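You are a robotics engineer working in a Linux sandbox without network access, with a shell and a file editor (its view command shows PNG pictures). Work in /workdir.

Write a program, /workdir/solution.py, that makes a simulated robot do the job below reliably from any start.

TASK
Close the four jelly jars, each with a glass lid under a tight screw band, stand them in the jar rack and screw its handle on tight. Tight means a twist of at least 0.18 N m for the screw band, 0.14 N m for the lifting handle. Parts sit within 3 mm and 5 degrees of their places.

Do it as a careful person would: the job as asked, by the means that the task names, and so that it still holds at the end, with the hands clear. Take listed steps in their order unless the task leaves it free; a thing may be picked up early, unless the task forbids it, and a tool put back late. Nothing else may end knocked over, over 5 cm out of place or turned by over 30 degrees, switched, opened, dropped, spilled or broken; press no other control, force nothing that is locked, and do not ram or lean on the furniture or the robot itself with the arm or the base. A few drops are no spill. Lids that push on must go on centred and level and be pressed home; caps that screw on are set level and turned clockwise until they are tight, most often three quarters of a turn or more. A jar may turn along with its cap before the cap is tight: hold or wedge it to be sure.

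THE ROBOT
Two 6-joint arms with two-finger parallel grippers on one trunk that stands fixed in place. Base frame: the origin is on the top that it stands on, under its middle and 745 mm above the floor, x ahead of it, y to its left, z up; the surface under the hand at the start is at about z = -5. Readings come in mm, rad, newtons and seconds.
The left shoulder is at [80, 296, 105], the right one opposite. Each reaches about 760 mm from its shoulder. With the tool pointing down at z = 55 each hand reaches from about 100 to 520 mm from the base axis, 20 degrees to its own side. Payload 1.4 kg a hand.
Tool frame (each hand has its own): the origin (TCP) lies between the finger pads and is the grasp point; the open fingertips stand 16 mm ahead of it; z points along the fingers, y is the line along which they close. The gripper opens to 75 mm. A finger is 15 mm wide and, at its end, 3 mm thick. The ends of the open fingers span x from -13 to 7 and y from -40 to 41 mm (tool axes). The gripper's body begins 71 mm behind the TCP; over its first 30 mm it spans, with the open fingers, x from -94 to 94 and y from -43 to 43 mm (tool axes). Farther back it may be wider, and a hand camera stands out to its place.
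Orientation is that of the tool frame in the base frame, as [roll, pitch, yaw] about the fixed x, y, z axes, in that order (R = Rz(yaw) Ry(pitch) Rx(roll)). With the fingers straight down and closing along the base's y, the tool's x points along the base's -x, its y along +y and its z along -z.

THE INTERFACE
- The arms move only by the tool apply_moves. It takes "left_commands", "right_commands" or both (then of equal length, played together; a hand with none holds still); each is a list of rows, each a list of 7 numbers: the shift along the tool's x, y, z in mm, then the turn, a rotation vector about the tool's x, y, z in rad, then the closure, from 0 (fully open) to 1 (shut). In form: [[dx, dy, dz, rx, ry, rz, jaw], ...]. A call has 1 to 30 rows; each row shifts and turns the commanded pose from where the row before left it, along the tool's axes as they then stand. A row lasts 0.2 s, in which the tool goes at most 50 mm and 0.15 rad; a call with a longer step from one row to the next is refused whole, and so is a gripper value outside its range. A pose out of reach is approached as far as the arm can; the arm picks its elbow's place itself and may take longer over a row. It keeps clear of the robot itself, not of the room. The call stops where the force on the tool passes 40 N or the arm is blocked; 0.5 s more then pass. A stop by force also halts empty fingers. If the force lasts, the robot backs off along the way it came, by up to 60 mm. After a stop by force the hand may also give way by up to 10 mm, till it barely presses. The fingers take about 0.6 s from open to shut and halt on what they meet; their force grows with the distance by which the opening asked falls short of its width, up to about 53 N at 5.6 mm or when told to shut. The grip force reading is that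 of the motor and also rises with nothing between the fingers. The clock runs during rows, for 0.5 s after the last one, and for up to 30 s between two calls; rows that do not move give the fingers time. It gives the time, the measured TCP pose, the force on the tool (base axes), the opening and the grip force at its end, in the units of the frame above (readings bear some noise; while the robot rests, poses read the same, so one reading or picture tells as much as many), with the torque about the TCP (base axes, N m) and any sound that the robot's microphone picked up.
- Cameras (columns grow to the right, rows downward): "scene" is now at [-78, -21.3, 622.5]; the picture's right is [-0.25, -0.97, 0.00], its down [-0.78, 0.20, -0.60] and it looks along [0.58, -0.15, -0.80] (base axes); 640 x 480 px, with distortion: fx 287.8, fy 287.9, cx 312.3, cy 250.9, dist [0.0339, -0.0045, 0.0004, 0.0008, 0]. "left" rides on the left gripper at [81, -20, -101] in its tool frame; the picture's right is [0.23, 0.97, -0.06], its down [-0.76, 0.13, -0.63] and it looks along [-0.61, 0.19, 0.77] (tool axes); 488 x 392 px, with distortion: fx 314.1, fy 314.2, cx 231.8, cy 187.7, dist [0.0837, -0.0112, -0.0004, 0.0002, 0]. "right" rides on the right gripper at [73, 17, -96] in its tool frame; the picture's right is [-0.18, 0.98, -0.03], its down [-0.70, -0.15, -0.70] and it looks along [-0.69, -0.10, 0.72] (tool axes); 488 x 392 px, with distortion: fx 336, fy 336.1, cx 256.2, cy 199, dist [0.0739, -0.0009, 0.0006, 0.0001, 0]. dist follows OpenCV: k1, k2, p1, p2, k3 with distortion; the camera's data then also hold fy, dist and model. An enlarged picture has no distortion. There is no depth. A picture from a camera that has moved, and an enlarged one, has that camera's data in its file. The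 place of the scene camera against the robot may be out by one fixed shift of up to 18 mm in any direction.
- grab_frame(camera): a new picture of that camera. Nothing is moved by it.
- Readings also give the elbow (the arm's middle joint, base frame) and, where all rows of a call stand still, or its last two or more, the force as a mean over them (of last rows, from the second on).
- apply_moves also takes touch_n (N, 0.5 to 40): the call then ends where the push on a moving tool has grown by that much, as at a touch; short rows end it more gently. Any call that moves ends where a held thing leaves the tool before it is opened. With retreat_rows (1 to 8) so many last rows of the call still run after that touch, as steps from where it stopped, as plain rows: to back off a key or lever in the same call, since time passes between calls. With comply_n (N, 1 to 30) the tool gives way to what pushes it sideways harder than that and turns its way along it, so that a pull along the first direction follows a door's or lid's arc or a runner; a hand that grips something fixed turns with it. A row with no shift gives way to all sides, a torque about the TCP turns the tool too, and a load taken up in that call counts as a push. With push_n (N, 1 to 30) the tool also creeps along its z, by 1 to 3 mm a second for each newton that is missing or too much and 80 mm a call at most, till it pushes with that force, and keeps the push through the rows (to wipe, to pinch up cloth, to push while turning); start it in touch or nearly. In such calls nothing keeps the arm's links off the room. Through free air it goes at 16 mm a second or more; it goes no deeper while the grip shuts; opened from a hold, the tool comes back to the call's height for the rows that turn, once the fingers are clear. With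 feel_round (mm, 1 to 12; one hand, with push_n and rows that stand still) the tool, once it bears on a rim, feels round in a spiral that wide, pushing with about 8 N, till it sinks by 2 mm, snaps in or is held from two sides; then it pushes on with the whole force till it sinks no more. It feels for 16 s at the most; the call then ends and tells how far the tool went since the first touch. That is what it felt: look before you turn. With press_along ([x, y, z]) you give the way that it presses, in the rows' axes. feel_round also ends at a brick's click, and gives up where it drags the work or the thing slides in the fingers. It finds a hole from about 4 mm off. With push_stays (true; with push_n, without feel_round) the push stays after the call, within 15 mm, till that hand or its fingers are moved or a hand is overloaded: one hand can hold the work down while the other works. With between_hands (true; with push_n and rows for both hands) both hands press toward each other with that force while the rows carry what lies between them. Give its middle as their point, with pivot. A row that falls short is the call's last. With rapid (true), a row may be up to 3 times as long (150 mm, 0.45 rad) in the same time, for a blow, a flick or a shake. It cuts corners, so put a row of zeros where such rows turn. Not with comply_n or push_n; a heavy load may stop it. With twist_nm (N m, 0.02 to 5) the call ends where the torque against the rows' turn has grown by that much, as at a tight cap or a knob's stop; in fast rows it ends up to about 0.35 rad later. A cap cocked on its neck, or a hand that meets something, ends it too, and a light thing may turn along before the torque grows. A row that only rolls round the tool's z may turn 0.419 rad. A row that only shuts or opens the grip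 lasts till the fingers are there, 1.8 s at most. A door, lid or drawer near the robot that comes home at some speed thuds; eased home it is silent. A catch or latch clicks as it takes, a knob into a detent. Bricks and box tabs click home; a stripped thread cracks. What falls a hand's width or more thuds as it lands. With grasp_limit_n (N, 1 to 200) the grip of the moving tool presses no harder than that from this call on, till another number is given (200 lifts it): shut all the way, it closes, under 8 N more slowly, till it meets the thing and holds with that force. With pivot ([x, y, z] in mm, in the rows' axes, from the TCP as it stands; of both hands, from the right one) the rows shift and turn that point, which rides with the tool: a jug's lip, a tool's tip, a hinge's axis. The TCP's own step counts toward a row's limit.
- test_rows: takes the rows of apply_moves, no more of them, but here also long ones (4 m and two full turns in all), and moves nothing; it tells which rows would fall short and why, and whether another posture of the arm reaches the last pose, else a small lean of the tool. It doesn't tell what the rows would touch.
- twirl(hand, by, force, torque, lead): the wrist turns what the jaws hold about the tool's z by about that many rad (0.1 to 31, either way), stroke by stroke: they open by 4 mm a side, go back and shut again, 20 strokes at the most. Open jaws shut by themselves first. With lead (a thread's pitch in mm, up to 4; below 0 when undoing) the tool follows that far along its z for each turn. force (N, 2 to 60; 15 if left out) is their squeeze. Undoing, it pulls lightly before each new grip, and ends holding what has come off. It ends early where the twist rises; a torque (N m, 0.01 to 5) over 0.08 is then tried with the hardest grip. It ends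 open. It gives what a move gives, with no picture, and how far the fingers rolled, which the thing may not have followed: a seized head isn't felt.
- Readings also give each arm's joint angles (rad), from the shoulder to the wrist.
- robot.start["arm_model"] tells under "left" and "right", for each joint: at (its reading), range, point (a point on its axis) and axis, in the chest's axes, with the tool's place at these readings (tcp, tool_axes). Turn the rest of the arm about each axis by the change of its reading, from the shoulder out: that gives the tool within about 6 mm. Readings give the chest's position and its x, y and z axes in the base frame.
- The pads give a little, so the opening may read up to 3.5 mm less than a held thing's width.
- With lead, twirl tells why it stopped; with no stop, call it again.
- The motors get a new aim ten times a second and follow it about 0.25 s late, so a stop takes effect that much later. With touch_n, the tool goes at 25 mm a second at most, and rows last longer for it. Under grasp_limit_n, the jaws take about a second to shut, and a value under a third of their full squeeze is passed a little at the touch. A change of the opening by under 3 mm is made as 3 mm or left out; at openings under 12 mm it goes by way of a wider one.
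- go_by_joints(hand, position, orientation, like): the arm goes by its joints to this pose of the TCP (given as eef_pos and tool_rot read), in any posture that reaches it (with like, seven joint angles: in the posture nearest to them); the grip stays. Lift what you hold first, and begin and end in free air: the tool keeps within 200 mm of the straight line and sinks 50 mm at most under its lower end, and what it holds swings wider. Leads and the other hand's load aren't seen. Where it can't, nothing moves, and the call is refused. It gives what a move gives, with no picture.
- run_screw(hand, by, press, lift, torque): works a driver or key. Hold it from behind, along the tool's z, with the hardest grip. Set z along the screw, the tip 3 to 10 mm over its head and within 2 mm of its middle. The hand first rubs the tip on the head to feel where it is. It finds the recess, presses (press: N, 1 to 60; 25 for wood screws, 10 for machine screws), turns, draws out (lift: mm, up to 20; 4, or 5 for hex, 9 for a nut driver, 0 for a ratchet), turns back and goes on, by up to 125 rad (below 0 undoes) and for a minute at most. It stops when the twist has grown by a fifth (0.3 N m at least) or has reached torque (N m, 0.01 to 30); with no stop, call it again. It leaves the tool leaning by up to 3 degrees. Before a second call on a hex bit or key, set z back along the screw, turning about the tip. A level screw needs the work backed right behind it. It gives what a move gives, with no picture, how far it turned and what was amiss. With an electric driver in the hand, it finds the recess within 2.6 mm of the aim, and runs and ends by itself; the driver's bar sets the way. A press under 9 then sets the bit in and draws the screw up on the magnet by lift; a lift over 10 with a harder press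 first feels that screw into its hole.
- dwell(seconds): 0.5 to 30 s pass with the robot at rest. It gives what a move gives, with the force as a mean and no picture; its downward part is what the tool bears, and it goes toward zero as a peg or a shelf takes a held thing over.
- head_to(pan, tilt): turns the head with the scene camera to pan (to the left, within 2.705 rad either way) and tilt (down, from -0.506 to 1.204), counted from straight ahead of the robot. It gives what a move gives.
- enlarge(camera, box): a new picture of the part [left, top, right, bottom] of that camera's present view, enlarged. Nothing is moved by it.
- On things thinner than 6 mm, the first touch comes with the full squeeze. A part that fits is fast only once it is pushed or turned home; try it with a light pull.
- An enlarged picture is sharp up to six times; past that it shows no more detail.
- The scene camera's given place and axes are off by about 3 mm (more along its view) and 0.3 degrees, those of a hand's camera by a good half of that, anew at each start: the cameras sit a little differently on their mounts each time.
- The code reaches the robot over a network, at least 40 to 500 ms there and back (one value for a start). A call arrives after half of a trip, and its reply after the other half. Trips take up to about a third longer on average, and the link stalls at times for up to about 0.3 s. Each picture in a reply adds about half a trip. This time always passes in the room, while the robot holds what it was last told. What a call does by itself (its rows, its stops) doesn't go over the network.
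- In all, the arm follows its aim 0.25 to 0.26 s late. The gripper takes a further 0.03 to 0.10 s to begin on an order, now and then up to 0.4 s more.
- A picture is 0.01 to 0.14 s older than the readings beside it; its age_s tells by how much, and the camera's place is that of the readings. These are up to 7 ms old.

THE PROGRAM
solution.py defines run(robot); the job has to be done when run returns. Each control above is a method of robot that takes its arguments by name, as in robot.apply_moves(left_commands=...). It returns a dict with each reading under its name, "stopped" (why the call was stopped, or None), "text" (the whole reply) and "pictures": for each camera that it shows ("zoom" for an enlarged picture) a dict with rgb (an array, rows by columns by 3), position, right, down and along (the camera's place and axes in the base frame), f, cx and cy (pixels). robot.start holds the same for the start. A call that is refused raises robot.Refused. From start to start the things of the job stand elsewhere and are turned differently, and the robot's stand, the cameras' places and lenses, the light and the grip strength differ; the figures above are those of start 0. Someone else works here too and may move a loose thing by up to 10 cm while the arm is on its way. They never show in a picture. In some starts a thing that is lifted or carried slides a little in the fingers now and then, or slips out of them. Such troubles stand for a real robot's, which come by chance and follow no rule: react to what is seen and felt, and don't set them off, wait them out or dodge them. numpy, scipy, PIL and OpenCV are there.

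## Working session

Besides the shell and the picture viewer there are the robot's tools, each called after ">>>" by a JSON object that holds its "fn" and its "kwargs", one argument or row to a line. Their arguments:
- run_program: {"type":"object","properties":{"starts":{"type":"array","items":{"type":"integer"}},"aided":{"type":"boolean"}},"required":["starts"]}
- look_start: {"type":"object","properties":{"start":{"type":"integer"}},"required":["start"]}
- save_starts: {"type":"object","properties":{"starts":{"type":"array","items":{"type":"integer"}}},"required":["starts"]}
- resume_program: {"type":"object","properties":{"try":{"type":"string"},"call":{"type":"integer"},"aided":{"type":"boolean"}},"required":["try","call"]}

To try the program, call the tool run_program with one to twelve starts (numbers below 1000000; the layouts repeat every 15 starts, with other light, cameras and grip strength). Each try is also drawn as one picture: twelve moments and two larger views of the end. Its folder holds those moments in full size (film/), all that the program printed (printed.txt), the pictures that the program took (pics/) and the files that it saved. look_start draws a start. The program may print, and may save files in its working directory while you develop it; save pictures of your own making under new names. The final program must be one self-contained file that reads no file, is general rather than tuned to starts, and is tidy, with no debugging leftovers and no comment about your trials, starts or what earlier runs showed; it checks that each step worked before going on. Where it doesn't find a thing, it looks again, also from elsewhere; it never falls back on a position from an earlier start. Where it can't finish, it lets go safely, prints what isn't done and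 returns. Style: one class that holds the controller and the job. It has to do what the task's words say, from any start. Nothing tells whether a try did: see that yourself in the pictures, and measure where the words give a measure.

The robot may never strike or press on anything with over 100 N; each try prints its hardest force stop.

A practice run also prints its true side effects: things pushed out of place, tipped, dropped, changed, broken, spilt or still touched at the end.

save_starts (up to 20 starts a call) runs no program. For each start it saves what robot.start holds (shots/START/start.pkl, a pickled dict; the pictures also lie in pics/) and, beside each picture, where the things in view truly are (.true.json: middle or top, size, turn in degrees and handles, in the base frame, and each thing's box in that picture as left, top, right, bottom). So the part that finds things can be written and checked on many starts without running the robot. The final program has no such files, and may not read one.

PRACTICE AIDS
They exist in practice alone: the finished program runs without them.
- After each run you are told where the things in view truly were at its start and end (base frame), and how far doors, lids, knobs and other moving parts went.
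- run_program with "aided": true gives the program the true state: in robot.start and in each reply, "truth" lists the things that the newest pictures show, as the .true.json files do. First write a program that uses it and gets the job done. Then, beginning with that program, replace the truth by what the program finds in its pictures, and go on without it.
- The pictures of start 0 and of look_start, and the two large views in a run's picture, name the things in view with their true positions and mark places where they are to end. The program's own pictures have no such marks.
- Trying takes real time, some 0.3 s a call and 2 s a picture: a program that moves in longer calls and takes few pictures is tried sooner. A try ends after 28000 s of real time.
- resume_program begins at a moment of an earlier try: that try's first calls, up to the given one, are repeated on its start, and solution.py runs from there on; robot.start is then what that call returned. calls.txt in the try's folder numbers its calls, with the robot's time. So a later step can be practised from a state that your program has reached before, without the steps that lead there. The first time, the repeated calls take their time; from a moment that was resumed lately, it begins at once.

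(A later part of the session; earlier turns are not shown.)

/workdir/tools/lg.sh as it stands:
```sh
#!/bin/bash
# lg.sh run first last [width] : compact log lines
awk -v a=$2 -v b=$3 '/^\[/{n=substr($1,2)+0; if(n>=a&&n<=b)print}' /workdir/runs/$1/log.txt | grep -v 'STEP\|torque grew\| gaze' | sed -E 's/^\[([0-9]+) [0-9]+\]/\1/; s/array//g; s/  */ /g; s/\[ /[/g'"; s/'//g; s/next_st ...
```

```bash
cd /workdir/tools; ./lg.sh 034_start81 284 292 150 | grep 'stroke\|press\|fit'; ./lg.sh 034_start81 328 560 150 | grep 'stock\|plan\|SETB\|t91' | head -24; echo; ./lg.sh 034_start83 365 500 130 | grep 'stock\|t90' | head -12; echo; ./lg.sh 034_start84 340 353 150 | grep 'plan\|grasp'; ./lg.sh 034_start84 516 556 170 | grep 'stock\|plan\|grasp\|press\|set_down\|locate' | head -12
```

```text
288 press {} [263.4 620.8 96.5] -> [265. 620.5 78.1] F[0.7 2.2 6.9] T[-0.02, 0.21, 0.01] w50.4 None
289 fit seat [265.7 620.5 96.9] d [-0.2 -0. 0.1] [-0.2 -0.1 0. ] 0.77 jar[264, 626, 37]y-78t0 lid[264, 626, 79]y69t0 band[264, 626, 85]y119t0
289 fit seat [265.9 620.4 96.5] d [-0.1 0.1 0.4] [-0.2 -2. 0. ] 0.98 jar[264, 626, 37]y-78t0 lid[264, 626, 79]y69t0 band[264, 626, 85]y119t0
290 stroke 232 95 False [264.2 618.7 96.3] F[-3.1 -3.7 6.2] T[0.19, -0.2, 0.08] w50.4 Tax 0.09
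328 SETBACK drop jar2 [close_jar, tighten_band, travel, follow, play]
428 fit identify [130.8 552.7 29.3] d [5.4 10.8 1.3] [0. -0.4 1.9] 0.34 jar[165, 573, 23]y74t91 lid[120, 587, 20]y51t91 band[120, 588, 21]y71t91
428 fit identify [124.1 542.4 28.5] d [14.3 7.7 0.5] [0. -0.3 5.7] 0.42 lid[120, 587, 20]y51t91
429 fit identify [139.1 553.9 27.8] d [5.9 -4.6 -0.2] [0. -0.1 0.2] 0.34 jar[165, 573, 23]y74t91 lid[120, 587, 20]y51t91 band[120, 588, 21]y71t91
430 fit identify [117.8 557.9 54.6] d [4.4 -8.7 5.6] [0.1 0.1 0. ] 0.31 lid[120, 587, 20]y51t91 band[120, 588, 21]y71t91
431 fit identify [133.9 558. 31.9] d [10.7 3. 3.9] [-0. -0.5 -1.9] 0.31 jar[165, 573, 23]y74t91 lid[120, 587, 20]y51t91 band[120, 588, 21]y71t91
431 fit identify [130.7 551.6 29.3] d [15.8 1.8 1.3] [-0. -0. -1.1] 0.35 jar[165, 573, 23]y74t91 lid[120, 587, 20]y51t91 band[120, 588, 21]y71t91
432 fit identify [131.5 558.6 48.2] d [1.5 -1.4 2.7] [-0.1 -0.1 0. ] 0.42 jar[165, 573, 23]y74t91 lid[120, 587, 20]y51t91 band[120, 588, 21]y71t91
433 fit identify [150.5 567.8 29.1] d [1.1 -2.2 1.1] [-0. -0. 1.1] 0.24 jar[165, 573, 23]y74t91 lid[120, 587, 20]y51t91 band[120, 588, 21]y71t91
433 fit identify [155.5 572.5 13.7] d [3.5 3.8 -14.3] [0. -0.4 4.2] 0.46 jar[165, 573, 23]y74t91 lid[120, 587, 20]y51t91 band[120, 588, 21]y71t91
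434 fit identify [133.5 563.9 38.9] d [0.1 -12.8 -2.1] [-0.2 -0.2 0. ] 0.38 jar[165, 573, 23]y74t91 lid[120, 587, 20]y51t91 band[120, 588, 21]y71t91
435 fit identify [146.1 571. 24.9] d [-6.5 -4.9 -3.1] [0. 0. 0.2] 0.29 jar[165, 573, 23]y74t91 lid[120, 587, 20]y51t91 band[120, 588, 21]y71t91
435 fit identify [153.9 570.5 20. ] d [14.8 5.1 -8. ] [-0. -0.4 -3.4] 0.39 jar[165, 573, 23]y74t91 lid[120, 587, 20]y51t91 band[120, 588, 21]y71t91
436 fit identify [154.7 591. 29.7] d [4.8 4.8 1.7] [-0. 0. 4.7] 0.29 jar[165, 573, 23]y74t91 lid[120, 587, 20]y51t91 band[120, 588, 21]y71t91
444 fit identify [165.6 566.5 17.3] d [-6.2 2.8 -10.7] [0. 0.3 0.8] 0.50 jar[165, 573, 23]y74t91
445 fit identify [142.7 582.6 52.7] d [12.7 -0.7 3.7] [-0.1 -0.2 0. ] 0.21 jar[165, 573, 23]y74t91 lid[120, 587, 20]y51t91 band[120, 588, 21]y71t91
446 fit identify [166.2 563. 21.2] d [-8.1 -3. -6.8] [0. -0.1 -2.8] 0.34 jar[165, 573, 23]y74t91
446 fit identify [166.2 568.5 16.9] d [-5.7 -10.1 -11.1] [0. 0.2 -1.8] 0.51 jar[165, 573, 23]y74t91
447 fit identify [152.1 597. 30.7] d [11.4 -7.1 2.7] [0. -0.2 -0. ] 0.29 jar[165, 573, 23]y74t91 lid[120, 587, 20]y51t91 band[120, 588, 21]y71t91
448 fit identify [176.5 569.4 43.1] d [-10.2 -3.9 -2.4] [0.1 0.2 0. ] 0.51 jar[165, 573, 23]y74t91
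449 fit identify [162.3 573.1 37.4] d [-11. 3.1 -3.6] [-0.1 0.1 0. ] 0.32 jar[165, 573, 23]y74t91 lid[120, 587, 20]y51t91 band[120, 588, 21]y71t91
450 fit identify [158.2 570.2 25.8] d [-7.6 2.5 -2.2] [0. 0.2 0.8] 0.38 jar[165, 573, 23]y74t91 lid[120, 587, 20]y51t91 band[120, 588, 21]y71t91
451 fit identify [174.9 566.2 24.6] d [4.9 -5.6 -3.4] [0. -0.3 1.7] 0.31 jar[165, 573, 23]y74t91
451 fit identify [173.2 566.5 18.8] d [1.7 -7. -9.2] [-0. 0.3 0.2] 0.50 jar[165, 573, 23]y74t91

374 fit identify [467.2 419.8 27.5] d [15.3 -1.4 -0.5] [-0. 0.2 1.8] 0.32 jar[434, 444, 19]y96t90 lid[477, 449, 18]y96t90 band[480
375 fit identify [465.6 429. 24.1] d [-6.4 -1.6 -3.9] [0. -0.1 1.8] 0.29 jar[434, 444, 19]y96t90 lid[477, 449, 18]y96t90 band[480,
375 fit identify [462.6 436.2 23.3] d [-5.8 -10.8 -4.7] [-0. 0. 0.1] 0.37 jar[434, 444, 19]y96t90 lid[477, 449, 18]y96t90 band[480
376 fit identify [496.7 455.4 26.2] d [0.7 16.1 -1.8] [-0. -0.1 -0.7] 0.25 lid[477, 449, 18]y96t90 band[480, 449, 19]y-84t90
379 fit identify [445.8 441.9 49.5] d [12.4 11.9 4. ] [-0.2 -0. 0. ] 0.34 jar[434, 444, 19]y96t90 lid[477, 449, 18]y96t90 band[480
381 fit identify [432. 432.2 30.3] d [5.9 8.1 2.3] [0. 0.4 -3.2] 0.44 jar[434, 444, 19]y96t90
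381 fit identify [433.1 436.6 28.6] d [2.3 5. 0.6] [-0. 0. 0.8] 0.52 jar[434, 444, 19]y96t90
382 fit identify [443.2 438.2 23.9] d [11.3 -1.8 -4.1] [-0. -0.2 -0.2] 0.32 jar[434, 444, 19]y96t90 lid[477, 449, 18]y96t90 band[4
382 fit identify [433.2 438.7 29.1] d [-1.5 1.2 1.1] [0. 0.3 2.6] 0.50 jar[434, 444, 19]y96t90
382 fit identify [432.9 436.5 28.9] d [-0.6 3.6 0.9] [-0. -0.3 -1.6] 0.53 jar[434, 444, 19]y96t90
383 fit identify [440.1 449.9 29.2] d [4.9 -3.3 1.2] [0. 0.2 -1.3] 0.27 jar[434, 444, 19]y96t90 lid[477, 449, 18]y96t90 band[480, 
383 fit identify [445.9 442.8 26.3] d [8.2 -10.8 -1.7] [0. 0.4 -2.9] 0.32 jar[434, 444, 19]y96t90 lid[477, 449, 18]y96t90 band[480

343 plan close_jar/put_band None 0.0s
343 plan close_jar/put_band/bring/relocate (right, band, ([287., -755., -0.]), ([290., 190., 0.]), tilt, 30, cost, 7.3) 1.8s
352 grasp right F[1.3 -4.3 1.1] T[0.0, 0.02, -0.02] w50.4
533 plan close_jar/put_band None 0.0s
533 plan close_jar/put_band/bring/relocate (right, band, ([15., -458., 1.]), ([290., 190., 0.]), tilt, 25, cost, 8.0) 1.3s
535 fit locate [15.5 -456.9 11. ] d [0.6 0.8 -0.2] [-0. -0.1 -0. ] 0.90 band[11, -457, 9]y119t0
543 grasp right F[1.3 -0.9 4.1] T[0.14, -0.08, 0.02] w50.9
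547 fit set_down [296.2 205. 54.7] d [-1.7 -0.3 -0.1] [-0. 0. 0.] 0.47 band[291, 203, 45]y-29t30
549 press {} [291.3 194.8 14.6] -> [290.3 193.2 12.6] F[-0.9 -4.4 4.8] T[-0.05, -0.02, 0.0] w51.0 None
549 SETBACK something is in the way under a band [close_jar, put_band, bring, relocate, set_down]
554 fit set_down [168.8 -620.3 37.2] d [-3.8 -1.6 0.4] [0.1 0.1 -0. ] 0.68 band[160, -617, 26]y-120t42
556 press {} [171.6 -621.3 12.6] -> [171.9 -621.7 13.4] F[-2.5 2.2 4.9] T[-0.03, -0.05, 0.04] w50.9 None
556 SETBACK something is in the way under a band [recover, clear_hands, put_aside, set_down]
```

```bash
cd /workdir; wc -l dev/*.py; cat dev/00_head.py dev/10_arm.py
```

```text
   196 dev/00_head.py
   138 dev/10_arm.py
   147 dev/20_plan.py
   209 dev/30_cam.py
   313 dev/40_find.py
   110 dev/45_fit.py
   234 dev/50_carry.py
   316 dev/60_job.py
    98 dev/debug.py
     3 dev/final_run.py
    20 dev/x_drop.py
    13 dev/x_exp.py
    35 dev/x_probe.py
    17 dev/x_probe2.py
    17 dev/x_run.py
     3 dev/x_survey.py
  1869 total
"""Close four jelly jars, stand them in the jar rack and screw the rack's handle on.

Lengths are in mm and angles in rad.  Poses are 4 x 4 matrices, often stacked.  The world
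frame has the axes of the robot's base and z = 0 on the table.
"""
import itertools
from types import SimpleNamespace

import cv2
import numpy as np
from numpy.linalg import inv, norm
from scipy.optimize import least_squares
from scipy.spatial import cKDTree
from scipy.spatial.transform import Rotation

X, Y, Z = 0, 1, 2
DEG = np.pi / 180

# The robot.
SIDES = {"left": -1, "right": 1}
JOINT_MIN = np.array([-2.583, -1.536, 0.6, -1.536, 0.25, -2.059])
JOINT_MAX = np.array([3.019, 2.059, 2.9, 1.536, 2.9, 2.059])
PARKED = np.array([0.0, -0.55, 1.52, 0.55, np.pi / 2, 0.0])
LEVERS = np.array([400, 400, 350, 250, 200, 100])
DOWN = np.diag([-1.0, 1.0, -1.0, 1.0])
FULL_OPENING = 75.0

# The rack.
PLATE_RADIUS, PLATE_TOP = 110.0, 4.0
HOLE_PITCH = 13.2
RING_OFFSET, RING_HEIGHT = 49.5, 23.5
POST_TOP = 131.0

# Radius and height of each kind of thing.
SIZES = {"jar": (28.0, 82.0), "lid": (21.5, 15.0), "band": (26.0, 21.0), "handle": (31.0, 42.0),
         "rack": (PLATE_RADIUS, PLATE_TOP + RING_HEIGHT)}
FINGER_SECTIONS = [((-2, 8), (-0.5, 4), 17), ((-70, 11), (-0.5, 27), -60)]
OPEN, LIDDED, THREADED, TIGHT, RACKED = range(5)
COVERS = ("lid", "band")
JAR_HEIGHTS = (82.0, 91.0, 98.0, 94.0, 94.0)
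JAR_SHOULDER, BAR_HEIGHT = 68.0, 33.4
HEAD_PANS = (0.0, -0.65, 0.65)
COUNTS = {"jar": 4, "handle": 1, "band": 4, "lid": 4}
CLUTTER_HEIGHT, FENCE_MARGIN = 270.0, 30.0
PAN_RADIUS, PAN_HEIGHT = 150.0, 106.0
GRIPS = {"jar": (48, 0), "lid": (10, 13.3), "band": (11, 8), "handle": (BAR_HEIGHT, 9)}
WIDTHS = {"jar": (54.5, 50.4), "lid": (41.2,), "band": (50.4,), "handle": (59, 16)}
SEATS = {"jar": (PLATE_TOP, RING_HEIGHT, 9.0), "lid": (76.0, 6.0, 1.7), "band": (79.0, 12.0, 5.0),
         "handle": (123.7, 6.0, 3.0)}
CARRY_TILTS = np.arange(-10, 66, 5) * DEG
STATIONS = 72
GOOD_FIT, FAIR_FIT = 0.55, 0.45
MOST_STEPS, MOST_SETBACKS = 110, 6
LIFT = 18.0
SQUEEZE = 40
ROLL = 1.9
BAND_PITCH, HANDLE_PITCH = 4.0, 1.25
BAND_TWIST, HANDLE_TWIST = 0.25, 0.21
HOLD_HEIGHT = 22.0
CELL = 10.0
CELLS = np.moveaxis(np.mgrid[-100:1000:CELL, -1100:1100:CELL, 0:1][..., 0], 0, -1)


def shift(x=0.0, y=0.0, z=0.0):
    """Translations; the arguments broadcast."""
    x, y, z = np.broadcast_arrays(x, y, z)
    pose = np.tile(np.eye(4), x.shape + (1, 1))
    pose[..., X, 3], pose[..., Y, 3], pose[..., Z, 3] = x, y, z
    return pose


def shift_to(points):
    return shift(*np.moveaxis(np.asarray(points, float), -1, 0))


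def turn(axis, angle):
    """Rotations about a coordinate axis."""
    pose = np.tile(np.eye(4), np.shape(angle) + (1, 1))
    a, b = (axis + 1) % 3, (axis + 2) % 3
    pose[..., a, a] = pose[..., b, b] = np.cos(angle)
    pose[..., b, a], pose[..., a, b] = np.sin(angle), -np.sin(angle)
    return pose


def pose_of(rotation, position):
    pose = shift_to(position)
    pose[..., :3, :3] = rotation.as_matrix()
    return pose


def small_move(change):
    """The pose for a shift and a rotation vector."""
    return pose_of(Rotation.from_rotvec(change[..., 3:]), change[..., :3])


def rotation_vector(pose):
    return Rotation.from_matrix(pose[..., :3, :3]).as_rotvec()


def origin(pose):
    return pose[..., :3, 3]


def moved(pose, points):
    """Points (n x 3) given in each of the poses, in the poses' parent frame."""
    return np.asarray(points, float) @ np.swapaxes(pose[..., :3, :3], -1, -2) + origin(pose)[..., None, :]


def round_angles(count):
    return np.arange(count) * 2 * np.pi / count


def circle(radius, height=0.0, count=48):
    angles = round_angles(count)
    return np.stack([radius * np.cos(angles), radius * np.sin(angles), np.full(count, height)], -1)


def apart(first, second):
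    """Distances between points as seen from above."""
    return norm(np.asarray(first)[..., :2] - np.asarray(second)[..., :2], axis=-1)


def levelled(pose, height):
    """The upright pose at that height with the place and heading of a pose."""
    return shift(*origin(pose)[:2], height) @ turn(Z, np.arctan2(-pose[X, Y], pose[Y, Y]))


def rims(*sizes):
    """Points on circles round the z axis, each given by radius and height."""
    return np.vstack([circle(radius, height, 72) for radius, height in sizes])


HEADINGS = turn(Z, round_angles(24))
SEARCH = np.vstack([circle(radius, count=count) for radius, count in ((0, 2), (1.8, 6), (0, 1), (3.6, 10))])
BALL = np.concatenate([np.roll(circle(1.0, count=12), k, axis=1) for k in range(3)])

# The ways each kind of thing may rest on the table, the usual one first.
RESTS = {"jar": [shift(), shift(z=28) @ turn(Y, -90 * DEG) @ shift(z=-41)], "lid": [shift()], "band": [shift()],
         "handle": [shift(z=8.7) @ turn(Y, -99 * DEG) @ shift(z=-BAR_HEIGHT), shift()]}

# The colour by which each kind is first picked out, and the least share of it.
HUES = {"jar": ("red", 0.15), "lid": ("pale", 0.6), "band": ("gold", 0.15), "handle": ("red", 0.7)}

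# For measuring: convex bodies whose outlines show as edges, each with the mix of log colours that falls
# across its outline (None: any change of colour).
REDNESS, GOLDNESS = (1.0, -1.0, 0.0), (0.8, 0.0, -0.8)
EDGES = {
    "jar": [(rims((23.9, 0.3), (27.65, 3.9), (27.65, 58), (20.25, 81)), None), (rims((17.5, 67.7)), REDNESS),
            (rims((18.2, 82.1)), None)],
    "lid": [(rims((21.15, 6.1), (21.15, 13), (19.7, 15)), None), (rims((21.15, 8.6), (21.15, 13), (19.7, 15)), None)],
    "band": [(rims((25.5, 0), (25.25, 18.7), (23.9, 21)), GOLDNESS), (rims((16.1, 21.2)), None)],
    "handle": [(moved(shift(z=BAR_HEIGHT) @ turn(X, np.pi / 2), rims((7, -29.4), (8.5, -26.5), (8.5, 26.5), (7, 29.4))), REDNESS),
               (rims((11.8, 1.2), (11.8, 14.3), (4.7, 24)), None)],
}


class JarJob:
    """Controls both arms and the cameras, and does the job.  A step that fails raises RuntimeError."""

    def __init__(self, robot):
        self.robot = robot
        self.reading = robot.start
        self.random = np.random.default_rng(0)
        self.lenses = {name: self.lens(picture) for name, picture in robot.start["pictures"].items()}
        self.arms = [self.new_arm(name) for name in SIDES]
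        self.scene_lift = 0.0
        self.table_colours = {}
        self.on_table = self.searchable = np.zeros(CELLS.shape[:2], bool)
        self.things = [self.new_thing(kind) for kind, count in COUNTS.items() for _ in range(count)]
        self.rack = None
        self.focus = self.things[0]
        self.clutter = np.zeros((0, 4))

    def new_arm(self, name):
        command = self.read_pose(name)
        foot, mount = shift(60.0, -300.0 * SIDES[name], 105.0), inv(command) @ self.lenses[name].given
        return SimpleNamespace(
            name=name, side=SIDES[name], command=command, opening=FULL_OPENING, width=FULL_OPENING,
            offsets=np.zeros(6), given_foot=foot, foot=foot, given_mount=mount, mount=mount, calibrated=False,
            load=None, load_pose=None, refused=[])

    @staticmethod
    def new_thing(kind):
        radius, height = SIZES[kind]
        return SimpleNamespace(kind=kind, radius=radius, height=height, pose=None, lost=True, stage=OPEN,
                               searches=0, failures=0, moves=0)

    @staticmethod
    def set_stage(thing, stage):
        thing.stage = stage
        if thing.kind == "jar":
            thing.height = JAR_HEIGHTS[stage]

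    def other(self, arm):
        return self.arms[arm is self.arms[0]]

    def nearest_arm(self, pose):
        return min(self.arms, key=lambda arm: apart(origin(pose), self.base(arm)))

    # ---------------------------------------------------------------- kinematics

    @staticmethod
    def base(arm):
        return origin(arm.foot)

    def links(self, arm, joints):
        """World poses of upper arm, forearm, wrist and tool at these joint angles."""
        q, side = np.moveaxis(joints, -1, 0), arm.side
        upper = arm.foot @ turn(Z, side * q[0]) @ shift(20) @ turn(Y, q[1])
        fore = upper @ shift(z=264) @ turn(Y, q[2])
        wrist = fore @ shift(-60, 0, 245) @ turn(Y, q[3]) @ shift(z=73.7)
        tool = wrist @ turn(X, side * (q[4] - np.pi / 2)) @ turn(Z, side * q[5]) @ shift(44, 0, 166.6)
        return upper, fore, wrist, tool

    def angles(self, arm, poses):
        """Joint angles for world poses of the tool, without regard to their limits."""
        poses = inv(arm.foot) @ poses
        wrist = origin(poses @ shift(-44, 0, -166.6))
        heading = np.arctan2(wrist[..., Y], wrist[..., X])
        local = turn(Z, -heading) @ poses
        pitch = (np.arctan2(local[..., X, Z], local[..., Z, Z]) + 1) % (2 * np.pi) - 1
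        lean = np.arcsin(np.clip(-local[..., Y, Z], -1, 1))
        roll = np.arctan2(local[..., Y, X], local[..., Y, Y])
        out = np.hypot(wrist[..., X], wrist[..., Y]) - 20 - 73.7 * np.sin(pitch)
        up = wrist[..., Z] - 73.7 * np.cos(pitch)
        upper, fore, crank = 264.0, np.hypot(60, 245), np.arctan2(60, 245)
        bend = np.arccos(np.clip((out ** 2 + up ** 2 - upper ** 2 - fore ** 2) / (2 * upper * fore), -1, 1))
        shoulder = np.arctan2(out, up) - np.arctan2(fore * np.sin(bend), upper + fore * np.cos(bend))
        return np.stack([arm.side * heading, shoulder, bend + crank, pitch - shoulder - bend - crank,
                         np.pi / 2 + arm.side * lean, arm.side * roll], -1)

    def solve(self, arm, poses):
        """True joint angles for world poses of the tool; NaN where they are out of reach."""
        joints = self.angles(arm, poses)
        return np.where(self.joint_room(arm, joints)[..., None] > 0.015, joints, np.nan)

    @staticmethod
    def joint_room(arm, joints):
        motors = joints - arm.offsets
        return np.minimum(motors - JOINT_MIN, JOINT_MAX - motors).min(-1)

    def read_pose(self, name):
        rotation = Rotation.from_euler("xyz", self.reading[name + "_tool_rot"])
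        return pose_of(rotation, self.reading[name + "_eef_pos"])

    def joints(self, arm, read_pose=None):
        """True joint angles, now or where the motors read that pose."""
        read_pose = self.read_pose(arm.name) if read_pose is None else read_pose
        return self.angles(arm, arm.foot @ inv(arm.given_foot) @ read_pose) + arm.offsets

    def tool(self, arm, read_pose=None):
        """True world pose of the tool, now or where the motors read that pose."""
        return self.links(arm, self.joints(arm, read_pose))[-1]

    # ---------------------------------------------------------------- moving

    def send(self, arm, steps, **options):
        """One call of apply_moves; returns whether a rising twist ended it."""
        rows = [[*map(float, step), float(1 - arm.opening / FULL_OPENING)] for step in steps]
        self.reading = self.robot.apply_moves(**{arm.name + "_commands": rows}, **options)
        arm.width = self.reading[arm.name + "_grip_width"]
        short = "out of reach" in self.reading["text"] and np.any(steps)
        stopped = self.reading["stopped"] or short and "out of reach"
        if "would meet" in self.reading["text"]:
            arm.refused.append(self.joints(arm))
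            raise RuntimeError(f"the {arm.name} arm came too near the robot")
        if stopped:
            self.accept_pose(arm)
            if "torque grew" not in stopped:
                raise RuntimeError(f"the {arm.name} arm was held up: {stopped}")
        return bool(stopped)

    def play(self, arm, joints, **options):
        """Drive through rows of true joint angles; returns whether a rising twist ended it."""
        commands = arm.given_foot @ inv(arm.foot) @ self.links(arm, joints - arm.offsets)[-1]
        for first in range(0, len(commands), 30):
            part = commands[first:first + 30]
            steps = inv(np.concatenate([[arm.command], part[:-1]])) @ part
            arm.command = part[-1]
            if self.send(arm, np.hstack([origin(steps), rotation_vector(steps)]), **options):
                return True
        return False

    def accept_pose(self, arm):
        """Count further moves from where the tool has got to."""
        arm.command = self.read_pose(arm.name)

    def timed(self, arm, path, speed):
        """Rows along a finely sampled path of joint angles, eased at both ends; speed 1 is the limit."""
        poses = self.links(arm, path)[-1]
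        steps = inv(poses[:-1]) @ poses[1:]
        effort = np.maximum(norm(origin(steps), axis=1) / 50, norm(rotation_vector(steps), axis=1) / 0.15)
        clock = np.concatenate([[0], np.cumsum(effort / speed + 1e-6)])
        ticks = np.linspace(0, clock[-1], int(clock[-1]) + 2)
        ticks = np.sort([*ticks[1:], 0.3 * ticks[1], ticks[-1] - 0.3 * ticks[1]])
        return np.stack([np.interp(ticks, clock, column) for column in path.T], -1)

    def follow(self, arm, legs, speed):
        self.play(arm, np.concatenate([self.timed(arm, leg, speed) for leg in legs]))

    def straight(self, arm, goal, speed=0.4):
        """Move the tool along a straight line."""
        poses = self.links(arm, np.linspace(self.joints(arm, arm.command), self.angles(arm, goal), 21))[-1]
        poses[:, :3, 3] = np.linspace(origin(poses[0]), origin(goal), 21)
        path = self.angles(arm, poses)
        if self.joint_room(arm, path).min() < -0.04 or np.abs(np.diff(path, axis=0)).max() > 0.4:
            raise RuntimeError(f"a straight move is out of the {arm.name} arm's reach")
        self.follow(arm, [path], speed)

    def settle(self, arm, goal, within=0.6):
        """Move to a pose and take out what the soft joints fall short.  A hand that meets something backs off."""
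        start = self.tool(arm)
        self.straight(arm, goal)
        for _ in range(6):
            tool = self.tool(arm)
            miss = norm((origin(tool) - origin(goal)) * (1, 1, 0.7))
            bearing = norm(self.reading[arm.name + "_contact_force"]) > 14
            if bearing and miss > 5:
                arm.refused.append(self.joints(arm))
                self.straight(arm, start)
                raise RuntimeError(f"something is in the {arm.name} hand's way")
            if bearing or miss < within and norm(rotation_vector(inv(goal) @ tool)) < 1.5 * within * DEG:
                break
            self.accept_pose(arm)
            self.straight(arm, goal)

    def set_fingers(self, arm, opening, force=200):
        arm.opening = min(opening, FULL_OPENING)
        self.send(arm, np.zeros((2, 6)), grasp_limit_n=force)

    def park(self, arm):
        if np.abs(self.joints(arm) - PARKED).max() > 0.2:
            self.travel(arm, PARKED)
```

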